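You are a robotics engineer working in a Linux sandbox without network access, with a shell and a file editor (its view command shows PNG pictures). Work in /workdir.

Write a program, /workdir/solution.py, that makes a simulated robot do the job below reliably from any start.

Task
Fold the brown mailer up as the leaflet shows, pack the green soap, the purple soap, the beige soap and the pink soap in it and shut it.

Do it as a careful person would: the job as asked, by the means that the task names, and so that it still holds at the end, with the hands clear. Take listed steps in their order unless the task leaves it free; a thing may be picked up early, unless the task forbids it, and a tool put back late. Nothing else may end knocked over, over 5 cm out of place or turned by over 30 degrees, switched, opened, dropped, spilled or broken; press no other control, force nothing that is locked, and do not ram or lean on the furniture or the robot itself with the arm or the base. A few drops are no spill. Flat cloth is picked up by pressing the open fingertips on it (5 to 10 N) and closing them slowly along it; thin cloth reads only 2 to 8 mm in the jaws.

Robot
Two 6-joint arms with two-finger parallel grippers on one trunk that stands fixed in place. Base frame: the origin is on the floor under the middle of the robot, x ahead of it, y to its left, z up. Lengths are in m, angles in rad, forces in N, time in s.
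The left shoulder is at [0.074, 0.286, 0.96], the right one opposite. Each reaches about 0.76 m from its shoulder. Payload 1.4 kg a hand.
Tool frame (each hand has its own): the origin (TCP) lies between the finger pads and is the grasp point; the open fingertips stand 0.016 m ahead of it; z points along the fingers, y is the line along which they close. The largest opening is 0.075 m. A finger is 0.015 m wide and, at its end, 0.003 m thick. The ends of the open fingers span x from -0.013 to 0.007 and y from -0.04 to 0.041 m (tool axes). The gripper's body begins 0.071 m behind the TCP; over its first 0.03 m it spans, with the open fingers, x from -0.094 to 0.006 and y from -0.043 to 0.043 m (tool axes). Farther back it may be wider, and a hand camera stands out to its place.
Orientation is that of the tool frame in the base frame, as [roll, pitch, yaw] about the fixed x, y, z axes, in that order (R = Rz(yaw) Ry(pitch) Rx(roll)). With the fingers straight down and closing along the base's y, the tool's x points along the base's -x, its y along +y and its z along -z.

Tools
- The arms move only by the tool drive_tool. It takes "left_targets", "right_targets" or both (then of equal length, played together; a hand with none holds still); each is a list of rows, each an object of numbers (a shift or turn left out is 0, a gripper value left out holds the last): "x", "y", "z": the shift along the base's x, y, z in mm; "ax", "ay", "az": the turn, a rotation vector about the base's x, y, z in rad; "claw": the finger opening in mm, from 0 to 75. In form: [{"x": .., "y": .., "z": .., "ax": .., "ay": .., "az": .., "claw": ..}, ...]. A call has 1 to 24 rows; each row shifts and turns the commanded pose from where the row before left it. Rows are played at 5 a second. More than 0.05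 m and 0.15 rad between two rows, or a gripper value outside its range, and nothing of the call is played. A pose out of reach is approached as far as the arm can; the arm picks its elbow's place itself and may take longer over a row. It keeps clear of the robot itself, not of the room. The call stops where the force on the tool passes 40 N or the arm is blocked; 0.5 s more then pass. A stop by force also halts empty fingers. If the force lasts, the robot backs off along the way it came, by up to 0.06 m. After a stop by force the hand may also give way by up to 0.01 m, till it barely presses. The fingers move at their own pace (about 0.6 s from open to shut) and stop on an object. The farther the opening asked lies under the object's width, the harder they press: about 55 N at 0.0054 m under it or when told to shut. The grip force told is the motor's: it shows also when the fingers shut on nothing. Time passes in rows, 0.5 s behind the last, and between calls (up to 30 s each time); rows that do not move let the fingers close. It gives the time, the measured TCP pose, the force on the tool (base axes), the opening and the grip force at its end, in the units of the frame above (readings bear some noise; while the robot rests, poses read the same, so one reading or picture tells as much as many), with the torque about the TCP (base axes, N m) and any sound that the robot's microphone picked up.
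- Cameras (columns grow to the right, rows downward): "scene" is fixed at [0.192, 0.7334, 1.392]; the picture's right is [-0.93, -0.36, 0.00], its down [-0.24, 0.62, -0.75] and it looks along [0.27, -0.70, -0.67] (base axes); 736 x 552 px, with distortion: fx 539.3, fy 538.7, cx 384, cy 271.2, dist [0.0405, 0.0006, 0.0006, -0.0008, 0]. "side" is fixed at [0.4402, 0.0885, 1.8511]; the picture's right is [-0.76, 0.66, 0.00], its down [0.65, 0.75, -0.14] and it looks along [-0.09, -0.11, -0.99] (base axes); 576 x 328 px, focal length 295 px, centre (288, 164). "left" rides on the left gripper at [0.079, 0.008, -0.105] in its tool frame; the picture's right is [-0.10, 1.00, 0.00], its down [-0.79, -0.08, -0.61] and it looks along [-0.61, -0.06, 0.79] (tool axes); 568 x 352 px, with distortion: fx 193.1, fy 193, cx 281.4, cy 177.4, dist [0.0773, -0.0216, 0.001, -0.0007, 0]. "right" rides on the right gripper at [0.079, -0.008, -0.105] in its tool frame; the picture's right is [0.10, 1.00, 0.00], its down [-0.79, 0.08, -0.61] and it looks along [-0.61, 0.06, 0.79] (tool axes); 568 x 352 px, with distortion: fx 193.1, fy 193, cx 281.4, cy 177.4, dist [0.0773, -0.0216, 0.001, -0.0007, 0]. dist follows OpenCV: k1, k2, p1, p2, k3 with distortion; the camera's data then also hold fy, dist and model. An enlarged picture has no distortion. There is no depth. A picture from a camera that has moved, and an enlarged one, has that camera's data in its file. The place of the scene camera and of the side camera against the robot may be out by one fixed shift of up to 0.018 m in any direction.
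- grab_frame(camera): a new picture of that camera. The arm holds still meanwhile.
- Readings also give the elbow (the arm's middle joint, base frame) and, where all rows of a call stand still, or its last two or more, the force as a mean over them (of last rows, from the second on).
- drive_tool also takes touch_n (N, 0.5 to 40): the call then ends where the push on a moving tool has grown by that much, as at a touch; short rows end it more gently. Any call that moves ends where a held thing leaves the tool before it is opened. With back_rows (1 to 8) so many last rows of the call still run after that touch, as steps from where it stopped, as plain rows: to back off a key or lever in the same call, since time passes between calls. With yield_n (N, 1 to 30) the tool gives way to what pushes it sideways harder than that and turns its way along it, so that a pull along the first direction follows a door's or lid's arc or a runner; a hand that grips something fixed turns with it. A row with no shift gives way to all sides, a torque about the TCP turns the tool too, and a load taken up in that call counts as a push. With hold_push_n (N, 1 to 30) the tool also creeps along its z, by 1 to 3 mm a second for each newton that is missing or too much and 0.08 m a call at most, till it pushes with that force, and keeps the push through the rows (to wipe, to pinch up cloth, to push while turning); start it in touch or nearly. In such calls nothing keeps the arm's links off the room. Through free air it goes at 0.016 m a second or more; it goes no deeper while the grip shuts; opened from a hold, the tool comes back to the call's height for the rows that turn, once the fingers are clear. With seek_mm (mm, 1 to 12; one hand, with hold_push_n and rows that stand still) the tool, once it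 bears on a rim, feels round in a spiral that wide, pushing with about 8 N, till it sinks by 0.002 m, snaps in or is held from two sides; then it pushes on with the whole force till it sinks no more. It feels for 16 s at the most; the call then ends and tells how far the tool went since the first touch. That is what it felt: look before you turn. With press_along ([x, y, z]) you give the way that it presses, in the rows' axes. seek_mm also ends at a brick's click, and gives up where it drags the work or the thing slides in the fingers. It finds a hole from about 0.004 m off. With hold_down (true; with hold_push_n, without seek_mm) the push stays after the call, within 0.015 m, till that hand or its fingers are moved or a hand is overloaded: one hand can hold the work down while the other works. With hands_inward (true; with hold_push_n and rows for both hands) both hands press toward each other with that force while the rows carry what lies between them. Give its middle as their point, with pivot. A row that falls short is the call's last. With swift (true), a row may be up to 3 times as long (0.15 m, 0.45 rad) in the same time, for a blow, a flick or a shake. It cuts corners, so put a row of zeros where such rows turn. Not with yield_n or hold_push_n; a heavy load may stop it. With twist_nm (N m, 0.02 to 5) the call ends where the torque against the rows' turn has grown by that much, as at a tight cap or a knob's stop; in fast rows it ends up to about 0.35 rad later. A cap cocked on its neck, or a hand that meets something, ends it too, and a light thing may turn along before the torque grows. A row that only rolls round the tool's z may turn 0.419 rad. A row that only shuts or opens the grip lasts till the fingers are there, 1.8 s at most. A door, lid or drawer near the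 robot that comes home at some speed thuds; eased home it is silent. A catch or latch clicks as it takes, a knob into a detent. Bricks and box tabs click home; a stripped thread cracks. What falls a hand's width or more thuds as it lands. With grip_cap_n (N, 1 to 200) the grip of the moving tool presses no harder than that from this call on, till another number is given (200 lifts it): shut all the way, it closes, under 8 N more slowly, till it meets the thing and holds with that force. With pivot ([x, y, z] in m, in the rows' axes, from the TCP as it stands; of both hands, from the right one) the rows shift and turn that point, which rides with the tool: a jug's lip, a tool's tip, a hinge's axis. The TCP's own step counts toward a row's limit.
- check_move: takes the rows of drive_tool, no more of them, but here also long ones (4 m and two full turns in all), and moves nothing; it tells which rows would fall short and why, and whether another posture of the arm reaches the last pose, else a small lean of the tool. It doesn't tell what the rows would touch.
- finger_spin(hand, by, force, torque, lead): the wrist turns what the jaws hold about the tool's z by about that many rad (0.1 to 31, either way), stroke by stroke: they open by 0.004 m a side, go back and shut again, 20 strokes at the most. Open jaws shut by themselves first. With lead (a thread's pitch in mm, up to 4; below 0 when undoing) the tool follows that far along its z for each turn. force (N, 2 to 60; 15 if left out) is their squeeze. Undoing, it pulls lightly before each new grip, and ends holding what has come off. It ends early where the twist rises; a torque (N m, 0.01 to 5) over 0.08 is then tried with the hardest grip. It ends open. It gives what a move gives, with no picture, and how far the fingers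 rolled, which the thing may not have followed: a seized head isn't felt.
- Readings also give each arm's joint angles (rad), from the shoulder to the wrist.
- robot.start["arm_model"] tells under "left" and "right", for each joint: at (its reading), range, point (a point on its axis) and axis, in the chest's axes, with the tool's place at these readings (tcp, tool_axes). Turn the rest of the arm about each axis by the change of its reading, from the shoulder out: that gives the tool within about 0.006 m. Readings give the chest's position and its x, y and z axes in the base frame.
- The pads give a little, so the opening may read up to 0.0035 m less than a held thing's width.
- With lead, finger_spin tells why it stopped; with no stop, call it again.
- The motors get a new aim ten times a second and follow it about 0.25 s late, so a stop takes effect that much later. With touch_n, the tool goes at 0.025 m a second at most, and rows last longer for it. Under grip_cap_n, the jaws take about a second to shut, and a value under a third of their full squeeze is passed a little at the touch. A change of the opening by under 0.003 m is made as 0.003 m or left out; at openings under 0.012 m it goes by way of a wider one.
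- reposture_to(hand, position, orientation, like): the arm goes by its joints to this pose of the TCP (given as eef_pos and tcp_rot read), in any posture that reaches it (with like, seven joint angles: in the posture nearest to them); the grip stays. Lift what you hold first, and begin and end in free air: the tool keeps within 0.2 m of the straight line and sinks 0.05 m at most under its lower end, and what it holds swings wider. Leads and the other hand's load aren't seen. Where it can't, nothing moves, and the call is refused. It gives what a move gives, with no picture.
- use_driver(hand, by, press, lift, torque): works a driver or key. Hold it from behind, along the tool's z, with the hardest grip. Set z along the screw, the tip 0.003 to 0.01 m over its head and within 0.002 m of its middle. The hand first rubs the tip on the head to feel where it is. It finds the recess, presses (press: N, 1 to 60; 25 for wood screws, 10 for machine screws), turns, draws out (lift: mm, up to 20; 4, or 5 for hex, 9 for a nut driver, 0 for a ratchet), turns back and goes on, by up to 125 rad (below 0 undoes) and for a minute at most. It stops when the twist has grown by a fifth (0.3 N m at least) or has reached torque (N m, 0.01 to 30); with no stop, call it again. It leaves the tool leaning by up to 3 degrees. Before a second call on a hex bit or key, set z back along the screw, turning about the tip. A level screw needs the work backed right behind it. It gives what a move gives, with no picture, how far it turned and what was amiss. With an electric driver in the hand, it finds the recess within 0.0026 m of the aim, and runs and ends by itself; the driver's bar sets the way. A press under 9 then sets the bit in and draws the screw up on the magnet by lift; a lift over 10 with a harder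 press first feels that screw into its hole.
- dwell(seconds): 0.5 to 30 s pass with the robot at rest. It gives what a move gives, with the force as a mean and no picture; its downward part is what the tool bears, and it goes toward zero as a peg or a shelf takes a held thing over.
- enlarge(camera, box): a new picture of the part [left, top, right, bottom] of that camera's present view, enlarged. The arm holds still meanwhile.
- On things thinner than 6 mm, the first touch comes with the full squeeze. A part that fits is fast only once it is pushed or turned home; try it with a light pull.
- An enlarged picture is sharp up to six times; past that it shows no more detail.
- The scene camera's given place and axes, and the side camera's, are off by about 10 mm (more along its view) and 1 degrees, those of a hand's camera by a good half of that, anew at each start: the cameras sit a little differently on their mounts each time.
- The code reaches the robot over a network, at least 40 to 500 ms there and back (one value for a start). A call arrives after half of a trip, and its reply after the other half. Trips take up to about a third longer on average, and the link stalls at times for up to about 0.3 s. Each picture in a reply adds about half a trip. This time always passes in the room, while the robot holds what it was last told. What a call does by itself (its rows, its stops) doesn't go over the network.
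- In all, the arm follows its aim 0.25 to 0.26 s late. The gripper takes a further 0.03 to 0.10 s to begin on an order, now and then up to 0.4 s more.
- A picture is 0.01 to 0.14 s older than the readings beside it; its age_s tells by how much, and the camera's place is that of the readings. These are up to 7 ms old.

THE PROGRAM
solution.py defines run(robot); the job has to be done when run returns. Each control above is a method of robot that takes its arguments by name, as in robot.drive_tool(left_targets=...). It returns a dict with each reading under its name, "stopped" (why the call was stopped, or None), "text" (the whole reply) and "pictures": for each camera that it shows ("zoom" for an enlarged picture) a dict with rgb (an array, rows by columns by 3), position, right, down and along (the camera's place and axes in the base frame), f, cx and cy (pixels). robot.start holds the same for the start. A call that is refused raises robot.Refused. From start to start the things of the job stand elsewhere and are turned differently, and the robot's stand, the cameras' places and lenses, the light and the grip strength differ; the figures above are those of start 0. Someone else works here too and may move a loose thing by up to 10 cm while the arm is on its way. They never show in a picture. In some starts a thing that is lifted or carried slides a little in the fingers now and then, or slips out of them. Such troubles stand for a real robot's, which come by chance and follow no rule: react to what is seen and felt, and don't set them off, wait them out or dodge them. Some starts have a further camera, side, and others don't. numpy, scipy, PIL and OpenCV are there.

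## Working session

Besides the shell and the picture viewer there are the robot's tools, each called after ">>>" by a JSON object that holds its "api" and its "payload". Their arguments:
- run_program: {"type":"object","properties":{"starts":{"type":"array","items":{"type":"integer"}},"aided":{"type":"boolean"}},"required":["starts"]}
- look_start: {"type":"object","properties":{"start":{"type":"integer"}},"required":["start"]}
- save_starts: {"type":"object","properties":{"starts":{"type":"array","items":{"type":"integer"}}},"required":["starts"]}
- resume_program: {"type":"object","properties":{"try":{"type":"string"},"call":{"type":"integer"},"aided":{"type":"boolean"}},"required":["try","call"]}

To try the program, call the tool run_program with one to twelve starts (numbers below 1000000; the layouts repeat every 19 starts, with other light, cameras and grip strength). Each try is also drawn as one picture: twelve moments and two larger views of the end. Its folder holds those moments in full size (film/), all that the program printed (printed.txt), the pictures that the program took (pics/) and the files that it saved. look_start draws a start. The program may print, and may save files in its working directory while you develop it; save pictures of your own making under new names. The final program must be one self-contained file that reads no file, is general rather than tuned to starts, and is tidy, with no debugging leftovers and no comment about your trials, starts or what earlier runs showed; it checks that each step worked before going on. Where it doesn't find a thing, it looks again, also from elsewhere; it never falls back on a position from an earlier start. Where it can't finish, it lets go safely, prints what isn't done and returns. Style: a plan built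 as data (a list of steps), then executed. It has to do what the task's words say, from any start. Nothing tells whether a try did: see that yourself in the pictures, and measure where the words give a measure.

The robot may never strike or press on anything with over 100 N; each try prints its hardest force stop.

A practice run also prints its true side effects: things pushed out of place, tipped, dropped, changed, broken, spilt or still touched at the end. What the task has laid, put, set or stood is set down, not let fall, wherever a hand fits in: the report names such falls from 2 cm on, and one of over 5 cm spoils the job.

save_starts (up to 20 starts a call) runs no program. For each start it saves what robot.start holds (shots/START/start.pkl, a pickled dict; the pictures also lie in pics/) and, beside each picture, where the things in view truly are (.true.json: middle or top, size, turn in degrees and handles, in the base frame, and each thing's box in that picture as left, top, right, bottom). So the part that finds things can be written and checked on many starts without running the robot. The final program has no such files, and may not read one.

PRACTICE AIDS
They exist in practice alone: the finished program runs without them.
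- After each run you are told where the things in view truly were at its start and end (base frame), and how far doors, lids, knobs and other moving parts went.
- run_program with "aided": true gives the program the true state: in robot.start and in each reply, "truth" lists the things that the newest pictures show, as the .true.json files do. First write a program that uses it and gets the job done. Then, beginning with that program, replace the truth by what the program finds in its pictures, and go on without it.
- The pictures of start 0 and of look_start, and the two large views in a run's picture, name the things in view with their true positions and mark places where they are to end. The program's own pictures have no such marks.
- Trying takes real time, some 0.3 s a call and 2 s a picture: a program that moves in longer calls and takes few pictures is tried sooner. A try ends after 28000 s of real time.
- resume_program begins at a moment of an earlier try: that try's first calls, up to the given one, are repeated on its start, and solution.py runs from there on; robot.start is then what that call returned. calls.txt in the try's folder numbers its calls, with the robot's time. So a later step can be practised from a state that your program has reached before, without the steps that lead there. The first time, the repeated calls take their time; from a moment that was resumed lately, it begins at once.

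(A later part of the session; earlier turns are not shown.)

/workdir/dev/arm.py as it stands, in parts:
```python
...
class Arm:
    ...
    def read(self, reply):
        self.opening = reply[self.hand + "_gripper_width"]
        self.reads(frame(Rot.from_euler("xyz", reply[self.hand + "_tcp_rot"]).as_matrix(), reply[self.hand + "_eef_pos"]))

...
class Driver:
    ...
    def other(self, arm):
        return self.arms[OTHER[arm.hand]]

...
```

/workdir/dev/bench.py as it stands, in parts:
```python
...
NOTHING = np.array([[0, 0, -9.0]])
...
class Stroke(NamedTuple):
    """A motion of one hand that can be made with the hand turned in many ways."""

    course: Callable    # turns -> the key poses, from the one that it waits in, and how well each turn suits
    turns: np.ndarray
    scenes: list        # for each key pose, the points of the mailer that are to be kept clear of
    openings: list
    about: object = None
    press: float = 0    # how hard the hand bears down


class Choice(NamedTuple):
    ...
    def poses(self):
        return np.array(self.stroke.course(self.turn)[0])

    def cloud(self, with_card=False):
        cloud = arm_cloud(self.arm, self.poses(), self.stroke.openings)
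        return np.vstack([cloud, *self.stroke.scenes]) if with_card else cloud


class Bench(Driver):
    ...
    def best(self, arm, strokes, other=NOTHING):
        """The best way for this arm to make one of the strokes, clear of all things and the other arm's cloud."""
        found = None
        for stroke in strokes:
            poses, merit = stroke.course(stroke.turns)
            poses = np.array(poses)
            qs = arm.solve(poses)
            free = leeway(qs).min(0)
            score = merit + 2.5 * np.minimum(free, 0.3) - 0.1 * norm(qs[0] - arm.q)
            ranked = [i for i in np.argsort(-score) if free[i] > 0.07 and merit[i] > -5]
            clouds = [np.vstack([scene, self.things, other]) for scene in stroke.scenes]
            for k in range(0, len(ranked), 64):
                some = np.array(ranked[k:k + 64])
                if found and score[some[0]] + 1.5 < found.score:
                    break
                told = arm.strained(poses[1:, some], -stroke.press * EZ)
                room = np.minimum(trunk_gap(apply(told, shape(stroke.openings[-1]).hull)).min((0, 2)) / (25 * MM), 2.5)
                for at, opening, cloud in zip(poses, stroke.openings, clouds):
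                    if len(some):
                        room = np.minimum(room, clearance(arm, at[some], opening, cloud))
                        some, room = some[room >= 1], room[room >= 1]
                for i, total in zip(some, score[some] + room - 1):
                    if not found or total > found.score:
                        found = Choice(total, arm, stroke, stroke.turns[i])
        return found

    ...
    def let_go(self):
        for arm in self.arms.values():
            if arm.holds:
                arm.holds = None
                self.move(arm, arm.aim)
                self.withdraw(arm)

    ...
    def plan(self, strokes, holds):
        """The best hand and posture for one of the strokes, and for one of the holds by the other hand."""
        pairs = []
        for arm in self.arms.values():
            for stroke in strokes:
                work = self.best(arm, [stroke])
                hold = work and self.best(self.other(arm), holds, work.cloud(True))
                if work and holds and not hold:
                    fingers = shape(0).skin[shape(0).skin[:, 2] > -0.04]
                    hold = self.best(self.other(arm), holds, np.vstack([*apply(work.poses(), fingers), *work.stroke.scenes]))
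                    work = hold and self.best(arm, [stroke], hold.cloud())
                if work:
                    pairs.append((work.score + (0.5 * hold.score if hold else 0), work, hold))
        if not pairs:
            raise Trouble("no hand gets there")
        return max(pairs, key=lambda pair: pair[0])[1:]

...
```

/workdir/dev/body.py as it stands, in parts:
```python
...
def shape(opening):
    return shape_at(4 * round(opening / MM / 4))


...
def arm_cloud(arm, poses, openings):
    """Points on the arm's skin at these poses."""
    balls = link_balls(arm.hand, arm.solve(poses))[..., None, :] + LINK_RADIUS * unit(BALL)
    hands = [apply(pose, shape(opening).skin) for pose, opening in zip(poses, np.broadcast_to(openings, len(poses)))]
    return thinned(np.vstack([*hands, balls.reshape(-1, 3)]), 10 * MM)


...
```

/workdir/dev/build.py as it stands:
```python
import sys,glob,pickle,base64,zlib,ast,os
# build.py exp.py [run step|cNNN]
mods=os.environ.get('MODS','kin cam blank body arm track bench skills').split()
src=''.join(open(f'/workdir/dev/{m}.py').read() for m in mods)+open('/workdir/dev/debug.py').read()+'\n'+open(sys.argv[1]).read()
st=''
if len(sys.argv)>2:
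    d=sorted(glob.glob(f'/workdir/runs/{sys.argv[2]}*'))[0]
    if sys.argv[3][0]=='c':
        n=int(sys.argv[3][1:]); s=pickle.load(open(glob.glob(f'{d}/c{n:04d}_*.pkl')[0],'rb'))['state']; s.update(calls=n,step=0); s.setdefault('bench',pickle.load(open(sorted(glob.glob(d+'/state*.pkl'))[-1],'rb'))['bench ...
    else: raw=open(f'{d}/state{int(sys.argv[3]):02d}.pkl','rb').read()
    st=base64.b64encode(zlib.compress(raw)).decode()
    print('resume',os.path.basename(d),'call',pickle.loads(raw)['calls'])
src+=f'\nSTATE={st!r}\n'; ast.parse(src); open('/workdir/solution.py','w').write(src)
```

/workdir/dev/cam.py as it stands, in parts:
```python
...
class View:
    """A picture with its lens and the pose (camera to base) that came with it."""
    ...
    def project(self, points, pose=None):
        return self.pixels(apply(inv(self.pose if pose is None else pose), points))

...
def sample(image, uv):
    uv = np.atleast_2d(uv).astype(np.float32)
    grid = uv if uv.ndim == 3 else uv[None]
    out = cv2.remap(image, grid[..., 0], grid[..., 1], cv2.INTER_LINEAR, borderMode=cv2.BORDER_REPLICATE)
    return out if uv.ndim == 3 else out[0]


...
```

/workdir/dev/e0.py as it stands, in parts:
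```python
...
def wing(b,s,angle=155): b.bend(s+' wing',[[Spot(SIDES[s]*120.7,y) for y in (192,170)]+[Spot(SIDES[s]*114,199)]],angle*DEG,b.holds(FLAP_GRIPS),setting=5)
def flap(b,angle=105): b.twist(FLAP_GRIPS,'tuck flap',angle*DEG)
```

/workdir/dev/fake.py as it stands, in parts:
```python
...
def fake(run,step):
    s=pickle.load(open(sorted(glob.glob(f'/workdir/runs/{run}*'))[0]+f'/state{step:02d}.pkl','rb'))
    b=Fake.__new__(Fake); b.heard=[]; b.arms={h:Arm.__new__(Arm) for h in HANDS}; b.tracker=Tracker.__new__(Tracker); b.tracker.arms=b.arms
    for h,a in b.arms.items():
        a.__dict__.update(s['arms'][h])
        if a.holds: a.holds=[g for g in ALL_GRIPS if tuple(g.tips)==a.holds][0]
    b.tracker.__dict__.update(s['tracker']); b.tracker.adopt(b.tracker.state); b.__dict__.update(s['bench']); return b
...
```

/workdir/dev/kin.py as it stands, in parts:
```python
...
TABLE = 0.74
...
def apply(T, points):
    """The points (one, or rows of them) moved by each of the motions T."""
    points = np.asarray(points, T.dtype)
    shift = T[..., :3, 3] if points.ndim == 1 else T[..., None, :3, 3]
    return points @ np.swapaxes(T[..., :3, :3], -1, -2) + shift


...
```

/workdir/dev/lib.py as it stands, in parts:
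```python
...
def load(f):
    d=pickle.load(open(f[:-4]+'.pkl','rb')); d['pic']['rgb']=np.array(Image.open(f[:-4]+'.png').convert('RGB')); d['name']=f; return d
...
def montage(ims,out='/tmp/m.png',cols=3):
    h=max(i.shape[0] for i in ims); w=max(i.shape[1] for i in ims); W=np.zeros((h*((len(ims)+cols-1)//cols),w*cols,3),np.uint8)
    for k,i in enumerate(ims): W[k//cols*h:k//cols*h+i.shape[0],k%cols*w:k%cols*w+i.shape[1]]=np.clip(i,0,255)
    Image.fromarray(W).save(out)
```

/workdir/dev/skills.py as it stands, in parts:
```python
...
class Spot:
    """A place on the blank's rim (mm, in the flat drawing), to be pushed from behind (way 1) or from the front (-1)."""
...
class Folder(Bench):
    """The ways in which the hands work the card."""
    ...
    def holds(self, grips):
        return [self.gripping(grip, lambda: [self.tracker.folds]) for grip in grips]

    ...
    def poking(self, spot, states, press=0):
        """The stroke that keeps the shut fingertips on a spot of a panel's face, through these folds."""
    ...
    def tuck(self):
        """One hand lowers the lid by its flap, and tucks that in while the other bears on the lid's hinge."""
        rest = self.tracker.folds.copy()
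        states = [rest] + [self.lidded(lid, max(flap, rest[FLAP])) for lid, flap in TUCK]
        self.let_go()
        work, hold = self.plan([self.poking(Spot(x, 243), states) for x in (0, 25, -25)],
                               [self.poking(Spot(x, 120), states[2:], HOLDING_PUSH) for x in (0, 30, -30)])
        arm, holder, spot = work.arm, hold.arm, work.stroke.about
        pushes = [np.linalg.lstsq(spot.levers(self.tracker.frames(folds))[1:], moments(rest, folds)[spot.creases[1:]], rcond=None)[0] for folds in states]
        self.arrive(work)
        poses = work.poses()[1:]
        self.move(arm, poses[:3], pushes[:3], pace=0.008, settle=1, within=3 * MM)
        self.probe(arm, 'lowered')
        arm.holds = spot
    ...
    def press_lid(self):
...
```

```bash
cd /workdir && cat shots/11/pics/*scene*.true.json | python3 -c "
import json,sys
d=json.load(sys.stdin)
for t in (d if isinstance(d,list) else d.get('things',d))[16:]: print({k:v for k,v in t.items() if k not in ('box','axis','moves')})
" | cut -c1-300; ls runs/052_start11/film
```

```text
00_699s.png
01_699s.png
02_736s.png
03_736s.png
04_776s.png
05_776s.png
06_817s.png
07_817s.png
08_826s.png
09_826s.png
10_826s.png
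11_826s.png
```

View /workdir/runs/052_start11/film.png

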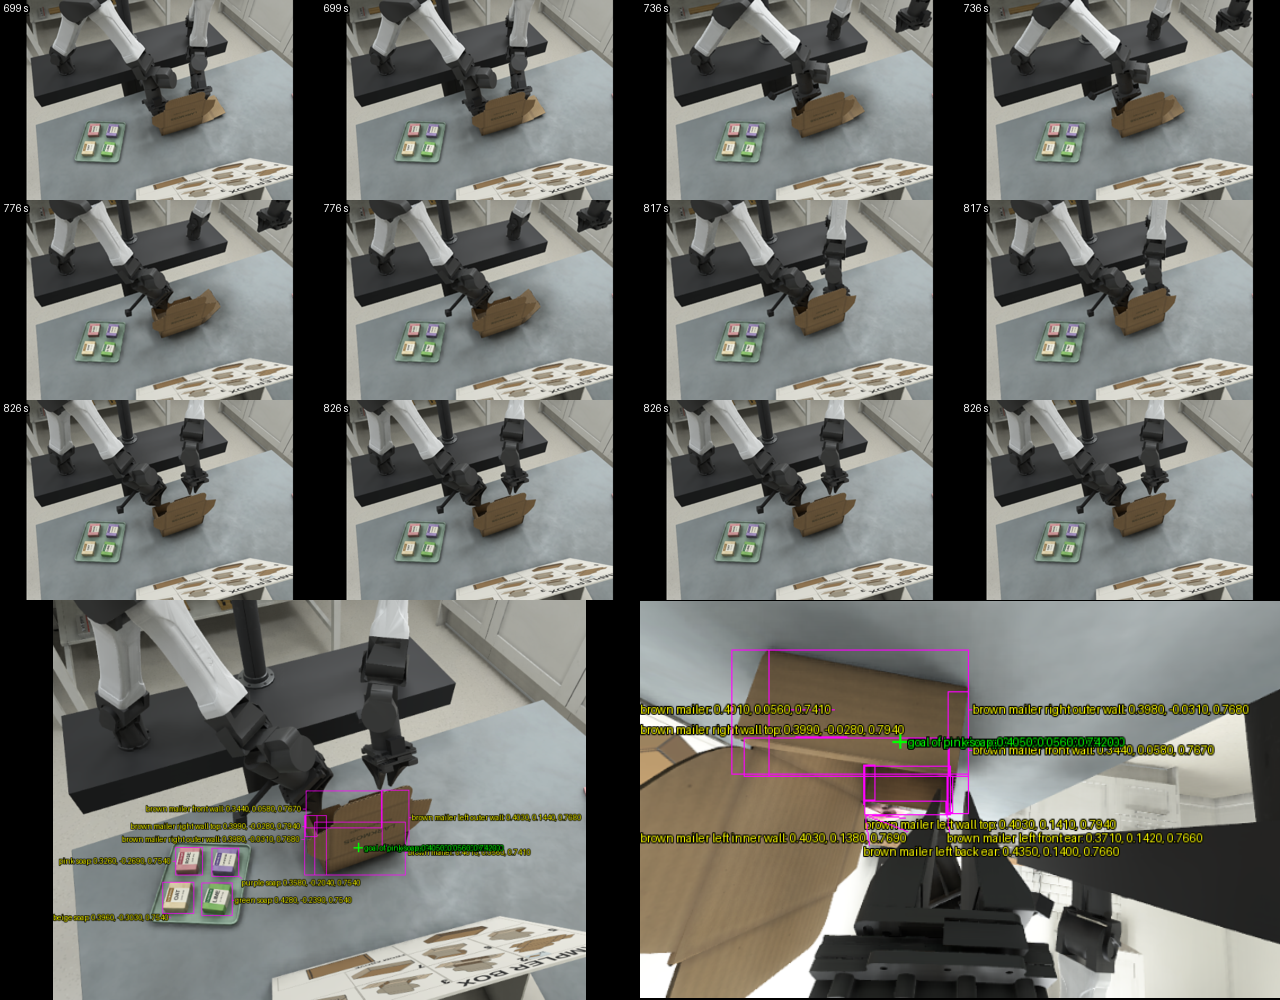

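```bash
cd /workdir && cat > /tmp/lay.py <<'EOF'
import json,glob,numpy as np
for s in range(19):
    T={}
    for f in glob.glob(f'shots/{s}/pics/*.true.json'):
        d=json.load(open(f))
        for t in (d if isinstance(d,list) else d.get('things',d)): T[t['name']]=t
    m=T['brown mailer']; tr=[t for n,t in T.items() if 'tray' in n]
    oth=[(n,t.get('centre'),t.get('size'),t.get('yaw')) for n,t in T.items() if 'mailer' not in n and 'soap' not in n]
    print(s,m['centre'][:2],m['yaw'],'tray',[(t['centre'][:2],t['yaw']) for t in tr],oth, len(glob.glob(f'shots/{s}/pics/*side.png')))
print([ (n,t.get('handles'),t.get('shut_open')) for n,t in T.items() if 'lid' in n or 'flap' in n])
EOF
python3 /tmp/lay.py; cat dev/lib.py dev/mont.py dev/show.py dev/plot.py
```

```text
0 [0.339, 0.204] -64.0 tray [] [] 1
1 [0.437, 0.117] -19.0 tray [] [] 1
2 [0.356, 0.137] -114.0 tray [([0.353, -0.287], -148.0)] [] 1
3 [0.464, 0.263] -112.0 tray [] [] 1
4 [0.323, 0.184] -104.0 tray [] [] 1
5 [0.437, 0.179] -96.0 tray [([0.475, -0.141], -20.0)] [] 1
6 [0.479, 0.381] -87.0 tray [] [] 1
7 [0.286, 0.258] -103.0 tray [] [] 1
8 [0.499, 0.132] -7.0 tray [([0.539, -0.199], -10.0)] [] 1
9 [0.473, 0.254] -59.0 tray [] [] 1
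10 [0.428, 0.243] -56.0 tray [] [] 1
11 [0.373, 0.154] -109.0 tray [([0.377, -0.254], 154.0)] [] 1
12 [0.331, 0.079] -112.0 tray [([0.367, -0.318], -85.0)] [] 1
13 [0.482, 0.269] -96.0 tray [] [] 1
14 [0.382, 0.208] -12.0 tray [([0.326, -0.107], 116.0)] [] 1
15 [0.487, 0.257] -115.0 tray [] [] 1
16 [0.393, 0.167] -75.0 tray [] [] 1
17 [0.468, 0.217] -103.0 tray [([0.463, -0.197], -33.0)] [] 1
18 [0.42, 0.261] -108.0 tray [] [] 1
[]
import sys,glob,pickle,numpy as np,cv2,os
from PIL import Image
from scipy.optimize import least_squares
from scipy import ndimage
np.set_printoptions(suppress=True,linewidth=200,precision=2)
for _f in os.environ.get('MODS','kin cam').split(): exec(compile(open(f'/workdir/dev/{_f}.py').read(),f'/workdir/dev/{_f}.py','exec'))
rad,deg=np.radians,np.degrees
def load(f):
    d=pickle.load(open(f[:-4]+'.pkl','rb')); d['pic']['rgb']=np.array(Image.open(f[:-4]+'.png').convert('RGB')); d['name']=f; return d
def reading(r,h): return frame(Rot.from_euler('xyz',r[h+'_tcp_rot']).as_matrix(),r[h+'_eef_pos'])
def montage(ims,out='/tmp/m.png',cols=3):
    h=max(i.shape[0] for i in ims); w=max(i.shape[1] for i in ims); W=np.zeros((h*((len(ims)+cols-1)//cols),w*cols,3),np.uint8)
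    for k,i in enumerate(ims): W[k//cols*h:k//cols*h+i.shape[0],k%cols*w:k%cols*w+i.shape[1]]=np.clip(i,0,255)
    Image.fromarray(W).save(out)
import sys
from PIL import Image,ImageDraw
# usage: mont.py out cols width files...
out,cols,w=sys.argv[1],int(sys.argv[2]),int(sys.argv[3]); fs=sys.argv[4:]
ims=[Image.open(f).convert('RGB') for f in fs]
ims=[i.resize((w,int(i.height*w/i.width)),Image.LANCZOS) for i in ims]
h=max(i.height for i in ims)
W=Image.new('RGB',(w*cols,h*((len(ims)+cols-1)//cols)))
for k,(i,f) in enumerate(zip(ims,fs)):
    ImageDraw.Draw(i).text((3,3),f.split('/')[-1],fill='red'); W.paste(i,(k%cols*w,k//cols*h))
W.save(out)
# show.py run call... : replay the tracker on saved pictures and draw the model
import sys,os; sys.path.insert(0,'/workdir/dev'); os.environ.setdefault('MODS','kin cam blank body arm track')
from lib import *
import copy
def rebuild(f):
    d=pickle.load(open(f,'rb')); d['pic']['rgb']=cv2.imdecode(d['rgb'],1); arms={h:Arm.__new__(Arm) for h in HANDS}; tr=Tracker.__new__(Tracker); tr.arms=arms
    for h,a in arms.items(): a.__dict__.update(d['state']['arms'][h])
    tr.__dict__.update(d['state']['tracker']); tr.adopt(tr.state)
    g=os.path.dirname(f)+'/g'+os.path.basename(f)[1:5]+'.pkl'; d['guess']=pickle.load(open(g,'rb')) if os.path.exists(g) else ({},)
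    d['true']={t['name'][13:].replace('lid wing','wing'):t['now'] for t in d['truth'] or [] if 'now' in t}
    return d,tr,arms[d['hand']],View(d['pic'])
def draw(im,tr,arm,v,col,S=1):
    uv,n,free,owner,H=tr.edges(arm,v,tr.hidden(arm,v))[:5]
    for p,f in zip(uv,free): cv2.circle(im,tuple(np.round((p*S+(S-1)/2)*16).astype(int)),14,col if f else (col[0],255,col[2]),-1,cv2.LINE_AA,4)
def files(run,calls):
    fs=sorted(glob.glob(f'/workdir/runs/{run}*/c0*.pkl')+glob.glob(f'/workdir/runs/{run}*/c[1-9]*.pkl'))
    return [f for f in fs if not calls or int(os.path.basename(f)[1:5]) in calls]
if __name__=='__main__':
    ims=[]; S=int(os.environ.get('S',1)); mode=os.environ.get('D','pf')
    for f in files(sys.argv[1],[int(c) for c in sys.argv[2:]]):
        d,tr,arm,v=rebuild(f); im=cv2.resize(d['pic']['rgb'],None,fx=S,fy=S,interpolation=cv2.INTER_CUBIC)
        if 'p' in mode: draw(im,tr,arm,v,(255,0,0),S)
        q=tr.update(arm,v,d['guess']).share()
        if 'f' in mode: draw(im,tr,arm,v,(0,0,255),S)
        cv2.putText(im,os.path.basename(f)[:-4]+' %.2f'%q,(4,14),0,0.5,(255,255,0)); ims.append(im)
    montage(ims,cols=int(os.environ.get('C',3)))
import numpy as np,cv2
def scat(x,y,title='',c=None,size=(330,260),xl=None,yl=None,line=False):
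    W,H=size; im=np.full((H,W,3),255,'u1'); x=np.asarray(x,float);y=np.asarray(y,float)
    xl=xl or (x.min(),x.max()+1e-9); yl=yl or (y.min(),y.max()+1e-9)
    X=lambda v:int(30+(v-xl[0])/(xl[1]-xl[0])*(W-40)); Y=lambda v:int(H-20-(v-yl[0])/(yl[1]-yl[0])*(H-40))
    cv2.line(im,(X(0),0),(X(0),H),(200,200,200));cv2.line(im,(0,Y(0)),(W,Y(0)),(200,200,200))
    for i,(a,b) in enumerate(zip(x,y)): cv2.circle(im,(X(a),Y(b)),2,[(0,0,255),(255,0,0),(0,160,0),(0,0,0)][int(c[i]) if c is not None else 0],-1)
    for t,p in((title,(60,12)),('%.3g'%yl[1],(0,22)),('%.3g'%yl[0],(0,H-22)),('%.3g'%xl[0],(25,H-4)),('%.3g'%xl[1],(W-45,H-4))): cv2.putText(im,t,p,0,0.4,(0,0,0))
    cv2.rectangle(im,(0,0),(W-1,H-1),(100,100,100))
    return im
```

```bash
cd /workdir && cat > /tmp/ortho.py <<'EOF'
import sys; sys.path.insert(0,'/workdir/dev')
from lib import *
ims=[]
xs=np.arange(1.0,0.05,-0.004); ys=np.arange(0.75,-0.55,-0.004)
G=np.stack(np.meshgrid(xs,ys,[TABLE],indexing='ij'),-1)[:,:,0]
for s in range(19):
    st=pickle.load(open(f'shots/{s}/start.pkl','rb'))
    v=View(st['pictures']['scene']); uv=v.project(G.reshape(-1,3)).reshape(*G.shape[:2],2)
    im=sample(v.rgb,uv)*v.holds(uv)[...,None]; im=np.ascontiguousarray(im.astype(np.uint8))
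    for x in np.arange(0.1,1,0.1): cv2.line(im,(0,int((1-x)/.004)),(400,int((1-x)/.004)),(255,255,0) if abs(x-0.4)<.01 else (90,90,160),1)
    for y in np.arange(-0.5,0.75,0.1): cv2.line(im,(int((0.75-y)/.004),0),(int((0.75-y)/.004),400),(255,255,0) if abs(y)<.01 else (90,90,160),1)
    cv2.putText(im,str(s),(3,15),0,0.6,(255,0,0),2); ims.append(im)
montage(ims,cols=4)
EOF
python3 /tmp/ortho.py
```

```text
(no output)
```

View /tmp/m.png

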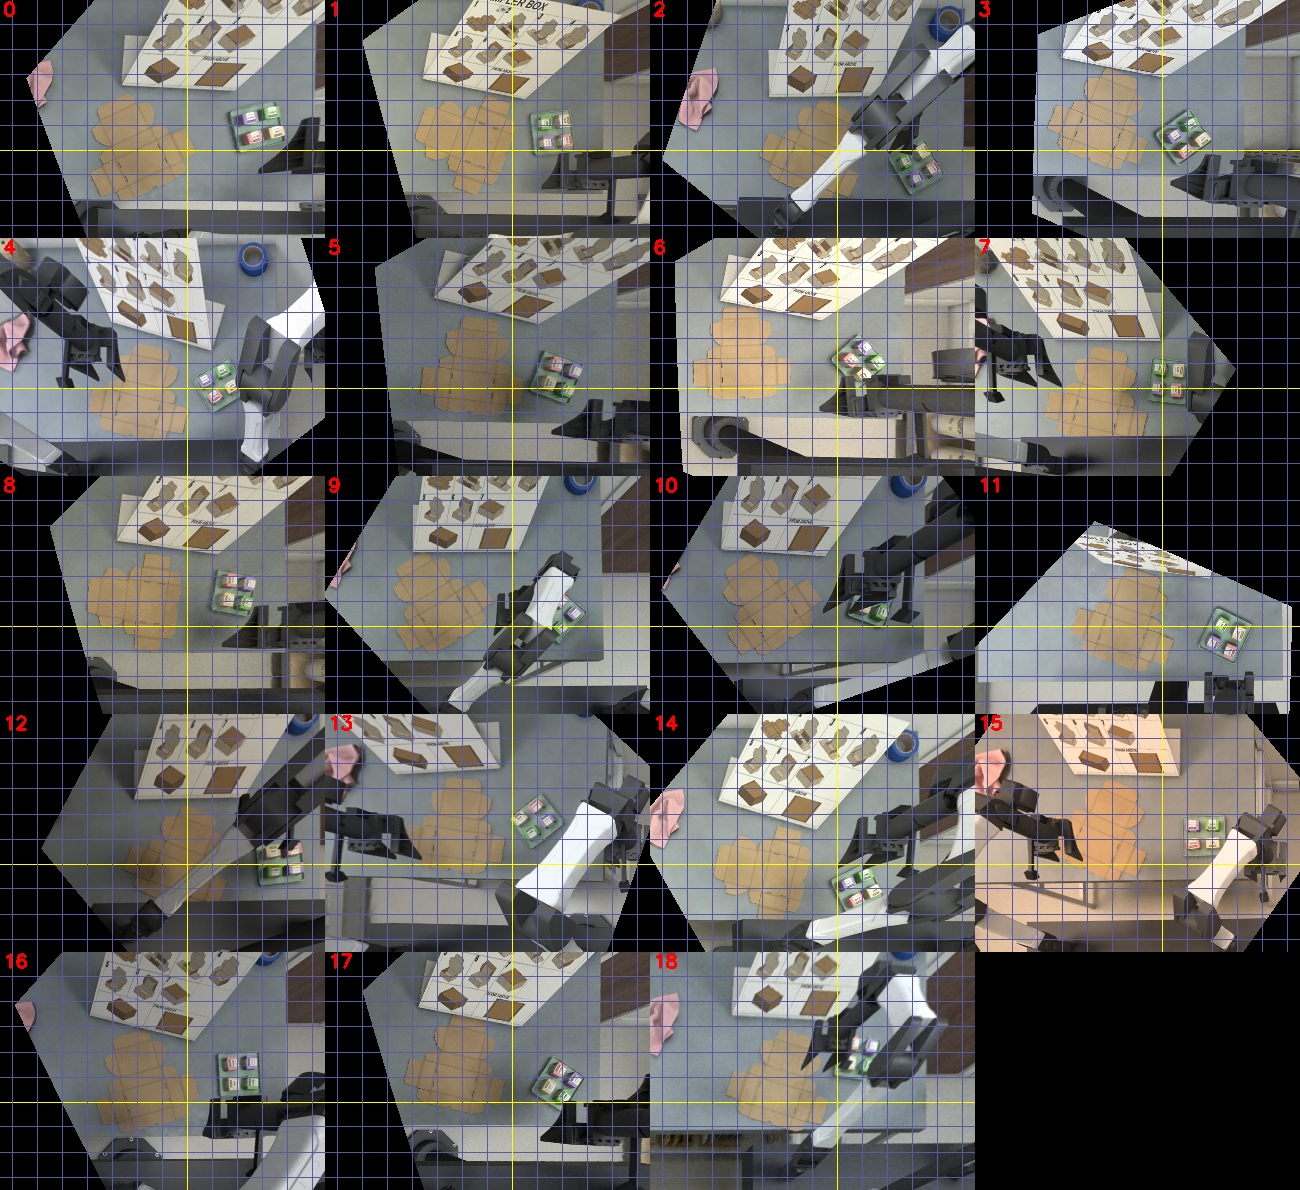

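```bash
cd /workdir && python3 - <<'EOF'
import re
p='dev/bench.py'; s=open(p).read()
s=s.replace("""    press: float = 0    # how hard the hand bears down
""","""    press: float = 0    # how hard the hand bears down
    alone: int = 0      # how many key poses it passes before the other hand comes
""")
s=s.replace("""        cloud = arm_cloud(self.arm, self.poses(), self.stroke.openings)
        return np.vstack([cloud, *self.stroke.scenes]) if with_card else cloud""","""        shared = slice(self.stroke.alone, None)
        cloud = arm_cloud(self.arm, self.poses()[shared], self.stroke.openings[shared])
        return np.vstack([cloud, *self.stroke.scenes[shared]]) if with_card else cloud""")
s=s.replace("""            clouds = [np.vstack([scene, self.things, other]) for scene in stroke.scenes]""","""            clouds = [np.vstack([scene, self.things, other if k >= stroke.alone else NOTHING]) for k, scene in enumerate(stroke.scenes)]""")
s=s.replace("""                hold = work and self.best(self.other(arm), holds, work.cloud(True))
                if work and holds and not hold:
                    fingers = shape(0).skin[shape(0).skin[:, 2] > -0.04]
                    hold = self.best(self.other(arm), holds, np.vstack([*apply(work.poses(), fingers), *work.stroke.scenes]))
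""","""                hold = work and self.best(self.other(arm), holds, work.cloud(not stroke.alone))
                if work and holds and not hold:
                    fingers = shape(0).skin[shape(0).skin[:, 2] > -0.04]
                    hold = self.best(self.other(arm), holds, np.vstack([*apply(work.poses()[stroke.alone:], fingers), *stroke.scenes * (not stroke.alone)]))
""")
open(p,'w').write(s)
p='dev/skills.py'; s=open(p).read()
s=s.replace("self.plan([self.poking(Spot(x, 243), states) for x in (0, 25, -25)],","self.plan([self.poking(Spot(x, 243), states)._replace(alone=3) for x in (0, 25, -25)],")
open(p,'w').write(s)
EOF
cat > /tmp/d1.py <<'EOF'
exec(open('/workdir/dev/fake.py').read())
b=fake('052',5)
t=time.time()
wing(b,'right'); wing(b,'left'); flap(b,85)
b.tuck(); b.press_lid()
print(time.time()-t)
EOF
python3 /tmp/d1.py 2>&1 | tail -20
```

```text
   l s2.7 z[ 5  0 -9] x[9 0 5] at[-40  57 182]
   r s4.2 z[-8  3 -5] x[ 6  2 -8] at[114  71 136]
   r s2.7 z[-7  0 -7] x[ 7  0 -7] at[ 40  57 182]
   l s4.0 z[ 5  5 -7] x[ 8 -5  3] at[-112   69  137]
   r s2.8 z[-7  0 -7] x[ 7  0 -7] at[  0  57 182]
   l s3.1 z[  3   0 -10] x[-9  3 -3] at[-25  42 182]
   r s3.3 z[-6 -3 -8] x[ 6  5 -6] at[30 49 62]
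   r s4.1 z[ -2  -1 -10] x[ 7  7 -2] at[  0 -31  81]
6.3285157680511475
```

```bash
cd /workdir && (cat dev/e0.py; cat <<'EOF'
STEPS=[0]*5+[(lambda b:b.let_go(),),(wing,'right'),(wing,'left'),(flap,85),(Folder.tuck,),(Folder.press_lid,),(zoom,'end')]
EOF
) > /tmp/e.py && python3 dev/build.py /tmp/e.py 052 5
```

```text
resume 052_start11 call 547
```

>>> {"api": "resume_program", "payload": {"try": "052_start11", "call": 547, "aided": true}}

```text
start 11: the program ran to its end; ended at 969 s after 82 calls; force stops 0; side effects: sampler lid is still touched; picture: runs/053_start11/film.png
truly, at the start (base frame, m): brown mailer middle [0.373, 0.154, 0.741], turned -109.0 degrees; green soap middle [0.428, -0.239, 0.754], turned 149.0 degrees; brown mailer inside top [0.377, 0.152, 0.742], turned -109.0 degrees; purple soap middle [0.358, -0.204, 0.754], turned 152.0 degrees; beige soap middle [0.396, -0.303, 0.754], turned 155.0 degrees; pink soap middle [0.326, -0.269, 0.754], turned 158.0 degrees; green soap tray middle [0.377, -0.254, 0.745], turned 154.0 degrees; brown mailer right front ear middle [0.261, 0.077, 0.741], turned to -0.0 degrees (shut 90.0, open 0.0); brown mailer right wall top middle [0.327, 0.019, 0.741], turned to 0.0 degrees (shut 90.0, open 0.0); brown mailer right inner wall middle [0.318, -0.008, 0.741], turned to 0.0 degrees (shut 90.0, open 0.0); brown mailer right outer wall middle [0.337, 0.046, 0.741], turned to -0.0 degrees (shut 90.0, open 0.0); brown mailer right back ear middle [0.415, 0.024, 0.741], turned to 0.0 degrees (shut 90.0, open 0.0); brown mailer front wall middle [0.295, 0.18, 0.741], turned to 0.0 degrees (shut 90.0, open 0.0); brown mailer back wall middle [0.451, 0.127, 0.741], turned to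 -0.0 degrees (shut 90.0, open 0.0); brown mailer right lid wing middle [0.498, 0.009, 0.741], turned to 0.0 degrees (shut 90.0, open 0.0); brown mailer left front ear middle [0.332, 0.283, 0.741], turned to -0.0 degrees (shut 90.0, open 0.0)
truly, at the end (base frame, m): brown mailer middle [0.275, 0.088, 0.741], turned -131.0 degrees; green soap middle [0.428, -0.239, 0.754], turned 149.0 degrees; brown mailer inside top [0.278, 0.085, 0.742], turned -131.0 degrees; purple soap middle [0.358, -0.204, 0.754], turned 152.0 degrees; beige soap middle [0.396, -0.303, 0.754], turned 155.0 degrees; pink soap middle [0.326, -0.269, 0.754], turned 158.0 degrees; brown mailer lid middle [0.314, 0.054, 0.849], turned to 2.1 degrees (shut 90.0, open 0.0); brown mailer tuck flap middle [0.3, 0.066, 0.92], turned to 40.2 degrees (shut 90.0, open 0.0); brown mailer back wall middle [0.317, 0.052, 0.768], turned to 91.0 degrees (shut 90.0, open 0.0); brown mailer right lid wing middle [0.245, -0.004, 0.849], turned to 53.1 degrees (shut 90.0, open 0.0); brown mailer left lid wing middle [0.348, 0.122, 0.849], turned to 102.2 degrees (shut 90.0, open 0.0); brown mailer right back ear middle [0.243, 0.004, 0.766], turned to 89.5 degrees (shut 90.0, open 0.0); brown mailer right wall top middle [0.22, 0.024, 0.794], turned to 83.0 degrees (shut 90.0, open 0.0); brown mailer left wall top middle [0.33, 0.152, 0.794], turned to 83.8 degrees (shut 90.0, open 0.0); brown mailer right inner wall middle [0.222, 0.026, 0.769], turned to 96.2 degrees (shut 90.0, open 0.0); brown mailer right outer wall middle [0.218, 0.022, 0.768], turned to 89.5 degrees (shut 90.0, open 0.0)
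truly, parts that move: brown mailer right front ear turns from 90 (shut) to 0 (open) degrees: -0 at the start, -0 to 89.5 on the way, 89.5 at the end; brown mailer right wall top turns from 90 (shut) to 0 (open) degrees: 0 at the start, 0 to 83 on the way, 83 at the end; brown mailer right inner wall turns from 90 (shut) to 0 (open) degrees: 0 at the start, 0 to 96.3 on the way, 96.2 at the end; brown mailer right outer wall turns from 90 (shut) to 0 (open) degrees: -0 at the start, -0 to 89.5 on the way, 89.5 at the end; brown mailer right back ear turns from 90 (shut) to 0 (open) degrees: 0 at the start, 0 to 89.5 on the way, 89.5 at the end; brown mailer front wall turns from 90 (shut) to 0 (open) degrees: 0 at the start, 0 to 89.5 on the way, 89.5 at the end; brown mailer back wall turns from 90 (shut) to 0 (open) degrees: -0 at the start, -0 to 91.3 on the way, 91 at the end; brown mailer right lid wing turns from 90 (shut) to 0 (open) degrees: 0 at the start, 0 to 65.6 on the way, 53.1 at the end
2.4] F[2.1 1.6 0. ] lwtT=88~6(84) M(403, 56, 743, -92, 1) est[409.5  59.3 -92. ]
  c593 probe 62 miss[-3.4 -2.2 -0.8] holder[ 1.3  0.  -3.6] tip[-97.2  26.8 131.9] z[ 5.3  5.2 -6.7] w0.0 g44 F[ 2.   0.6 -0.8] lid=-3~1(-1) lwg=0~0(65) M(402, 56, 741, -92, 0) est[409.5  59.3 -92. ]
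  c596 probe 124 miss[ 5.5 -7.2  9.3] holder[-8.8  1.2 -4. ] tip[-56.6  32.6 141.8] z[ 5.4  5.5 -6.4] w0.0 g44 F[ 1.8  2.4 -3.4] lid=-3~1(3) tf=0~0(-6) lwg=0~0(155) M(401, 57, 741, -92, 0) est[409.5  59.3 -92. ]
  c599 probe 155 miss[ 4.3 -0.5  4.8] holder[-2.7  0.7 -3.8] tip[-48.3  44.3 137.2] z[ 5.3  5.4 -6.6] w0.0 g44 F[ 5.1  7.2 -4.6] tf=0~0(-2) lwg=0~0(172) M(400, 58, 745, -93, 3) est[409.5  59.3 -92. ]
  c603 look l 0.86/111 d5.9 tip[-96.9  26.8 150.6] F[-2.8 -3.3  2.8] lid=-1~6(2) lwg=83~8(102) M(399, 56, 744, -92, 3) est[403.3  60.3 -92.3]
== 8 c603 t920 real136 cpu6 flap 85
  c606 arrive r s2.7 z[-7  0 -7] x[ 7  0 -7]
  c609 look r 0.62/177 d4.5 tip[ 24.2  48.8 214.6] F[-1.1  1.2 -1.9] bw=89~1(90) lid=2~2(-0) lwg=87~5(102) M(404, 59, 741, -92, 0) est[407.2  59.8 -93. ]
  c616 probe twisted tip[ -1.5  31.  159.7] z[-6.8  7.3 -0.6] w1.7 g57 F[  2.9  -2.6 -10.6] lid=2~2(13) tf=0~0(81) M(404, 60, 749, -93, 8) est[407.2  59.8 -93. ]
  c620 look r 0.58/182 d5.0 tip[ 22.9  18.9 200.7] F[ 2.8 -1.6  1.8] bw=92~2(90) lid=-0~2(1) tf=42~2(41) M(400, 54, 741, -96, 0) est[406.5  56.5 -95.7]
== 9 c620 t949 real171 cpu7 tuck
  c620 arrive r s3.1 z[-6  0 -8] x[ 6 -6 -5]
  c622 look r 0.59/196 d1.9 tip[ 30.7  43.8 204.4] F[ 0.8 -0.9  1.3] lwg=91~4(102) M(401, 53, 741, -95, 0) est[407.   56.3 -95.6]
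  c627 probe lowered tip[ 29.  -55.1  99. ] z[-5.8  4.4 -6.8] w0.0 g44 F[ 3.3 -3.8  5.7] M(275, 87, 741, -130, 0) est[407.   56.3 -95.6]
  c627 arrive l s3.6 z[ 4 -2 -9] x[-9  3 -4]
solution.py", line 1391, in tuck
    self.arrive(hold)
  File "solution.py", line 1477, in arrive
    return _arrive(self, c, *a, **k)
  File "solution.py", line 973, in arrive
    self.look(arm)
  File "solution.py", line 914, in look
    return self.tracker.update(arm, self.shoot(arm), guesses)
  File "solution.py", line 1449, in shoot
    pickle.dump(dict(pic={k: x for k, x in r['pictures'][arm.hand].items() if k != 'rgb'}, rgb=cv2.imencode('.png', r['pictures'][
  File "solution.py", line 1439, in snapshot
    return copy.deepcopy(dict(arms={h: dict(a.__dict__, holds=a.holds and tuple(a.holds.tips)) for h, a in b.arms.items()}, tracke
AttributeError: 'Spot' object has no attribute 'tips'
== end c629 t968 real193
```

```bash
cd /workdir && head -c 3500 runs/053_start11/printed.txt
```

```text
== 5 c547 t0 real0 cpu1 <lambda>
== 6 c547 t0 real0 cpu1 wing right
  c547 arrive l s2.7 z[ 5  0 -9] x[9 0 5]
  c550 look l 0.72/143 d8.8 tip[-63.9  53.2 220.3] F[0.1 1.6 1.2] fw=86~0 bw=90~0(89) rbe=90~0 rfe=90~1 row=92~1 rwtT=84~5 riw=96~6 lbe=90~8(90) lfe=90~8(90) low=89~1(90) lwtT=90~14(84) liw=90~13(96) M(401, 56, 741, -91, 0) est[407.4  57.9 -91.4]
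  c556 arrive r s4.2 z[-8  3 -5] x[ 6  2 -8]
  c558 look r 0.86/135 d1.9 tip[116.6  79.6 139. ] F[-2.1  1.4 -1. ] row=92~1(90) M(401, 56, 742, -91, 1) est[406.8  57.4 -91.8]
  c563 probe 62 miss[-0.6  2.2  0.4] holder[ 0.3 -0.1 -2.1] tip[ 95.4  28.1 137.6] z[-8.   3.2 -5. ] w0.0 g43 F[-2.6  0.1  0.1] rwg=0~0(66) M(400, 57, 741, -93, 0) est[406.8  57.4 -91.8]
  c566 probe 124 miss[13.  11.2 20. ] holder[-11.4  -3.4  -2.3] tip[ 49.2  37.2 156.3] z[-8.2  3.6 -4.4] w0.0 g44 F[-1.1  1.4 -3. ] lid=0~0(2) tf=0~0(-5) rwg=0~0(62) M(398, 54, 741, -92, 0) est[406.8  57.4 -91.8]
  c569 probe 155 miss[11.2  2.8 13.7] holder[-4.7 -2.7 -2.3] tip[ 44.4  48.5 150.5] z[-8.1  3.6 -4.6] w0.0 g44 F[-2.7  3.5 -4. ] tf=0~0(-2) M(399, 53, 743, -91, 2) est[406.8  57.4 -91.8]
  c573 look r 0.73/175 d3.2 tip[ 94.2  12.6 138.9] F[ 2.9 -1.8  4.3] bw=91~1(90) lid=-2~1(1) tf=0~0(0) rwg=83~7(53) M(398, 54, 743, -92, 2) est[404.2  56.4 -91.9]
== 7 c573 t872 real65 cpu3 wing left
  c576 arrive r s2.7 z[-7  0 -7] x[ 7  0 -7]
  c579 look r 0.65/136 d6.4 tip[ 75.4  52.6 215.9] F[-0.6 -0.3 -3.2] fw=85~0(89) M(402, 56, 741, -92, 0) est[407.9  61.3 -91.8]
  c585 arrive l s4.0 z[ 5  5 -7] x[ 8 -5  3]
  c587 look l 0.80/93 d3.3 tip[-120.5   77.7  142.4] F[2.1 1.6 0. ] lwtT=88~6(84) M(403, 56, 743, -92, 1) est[409.5  59.3 -92. ]
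  c593 probe 62 miss[-3.4 -2.2 -0.8] holder[ 1.3  0.  -3.6] tip[-97.2  26.8 131.9] z[ 5.3  5.2 -6.7] w0.0 g44 F[ 2.   0.6 -0.8] lid=-3~1(-1) lwg=0~0(65) M(402, 56, 741, -92, 0) est[409.5  59.3 -92. ]
  c596 probe 124 miss[ 5.5 -7.2  9.3] holder[-8.8  1.2 -4. ] tip[-56.6  32.6 141.8] z[ 5.4  5.5 -6.4] w0.0 g44 F[ 1.8  2.4 -3.4] lid=-3~1(3) tf=0~0(-6) lwg=0~0(155) M(401, 57, 741, -92, 0) est[409.5  59.3 -92. ]
  c599 probe 155 miss[ 4.3 -0.5  4.8] holder[-2.7  0.7 -3.8] tip[-48.3  44.3 137.2] z[ 5.3  5.4 -6.6] w0.0 g44 F[ 5.1  7.2 -4.6] tf=0~0(-2) lwg=0~0(172) M(400, 58, 745, -93, 3) est[409.5  59.3 -92. ]
  c603 look l 0.86/111 d5.9 tip[-96.9  26.8 150.6] F[-2.8 -3.3  2.8] lid=-1~6(2) lwg=83~8(102) M(399, 56, 744, -92, 3) est[403.3  60.3 -92.3]
== 8 c603 t920 real136 cpu6 flap 85
  c606 arrive r s2.7 z[-7  0 -7] x[ 7  0 -7]
  c609 look r 0.62/177 d4.5 tip[ 24.2  48.8 214.6] F[-1.1  1.2 -1.9] bw=89~1(90) lid=2~2(-0) lwg=87~5(102) M(404, 59, 741, -92, 0) est[407.2  59.8 -93. ]
  c616 probe twisted tip[ -1.5  31.  159.7] z[-6.8  7.3 -0.6] w1.7 g57 F[  2.9  -2.6 -10.6] lid=2~2(13) tf=0~0(81) M(404, 60, 749, -93, 8) est[407.2  59.8 -93. ]
  c620 look r 0.58/182 d5.0 tip[ 22.9  18.9 200.7] F[ 2.8 -1.6  1.8] bw=92~2(90) lid=-0~2(1) tf=42~2(41) M(400, 54, 741, -96, 0) est[406.5  56.5 -95.7]
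== 9 c620 t949 real171 cpu7 tuck
  c620 arrive r s3.1 z[-6  0 -8] x[ 6 -6 -5]
  c622 look r 0.59/196 d1.9 tip[ 30.7  43.8 204.4] F[ 0.8 -0.9  1.3] lwg=91~4(102) M(401, 53, 741, -95, 0) est[407.   56.3 -95.6]
  c627 probe lowered tip[ 29.  -55.1  99. ] z[-5.8  4.4 -6.8] w0.0 g44 F[ 3.3 -3.8  5.7] M(275, 87, 741, -130, 0) est[407.   56.3 -95.6]
  c627 arrive l s3.6 z[ 4 -2 -9] x[-9  3 -4]
solution.py", line 1391, in tuck
    self.arrive(hold)
  File "solution.py", line 1477, in arrive
    return _arrive(self, c, *a, **k)
  File 
```

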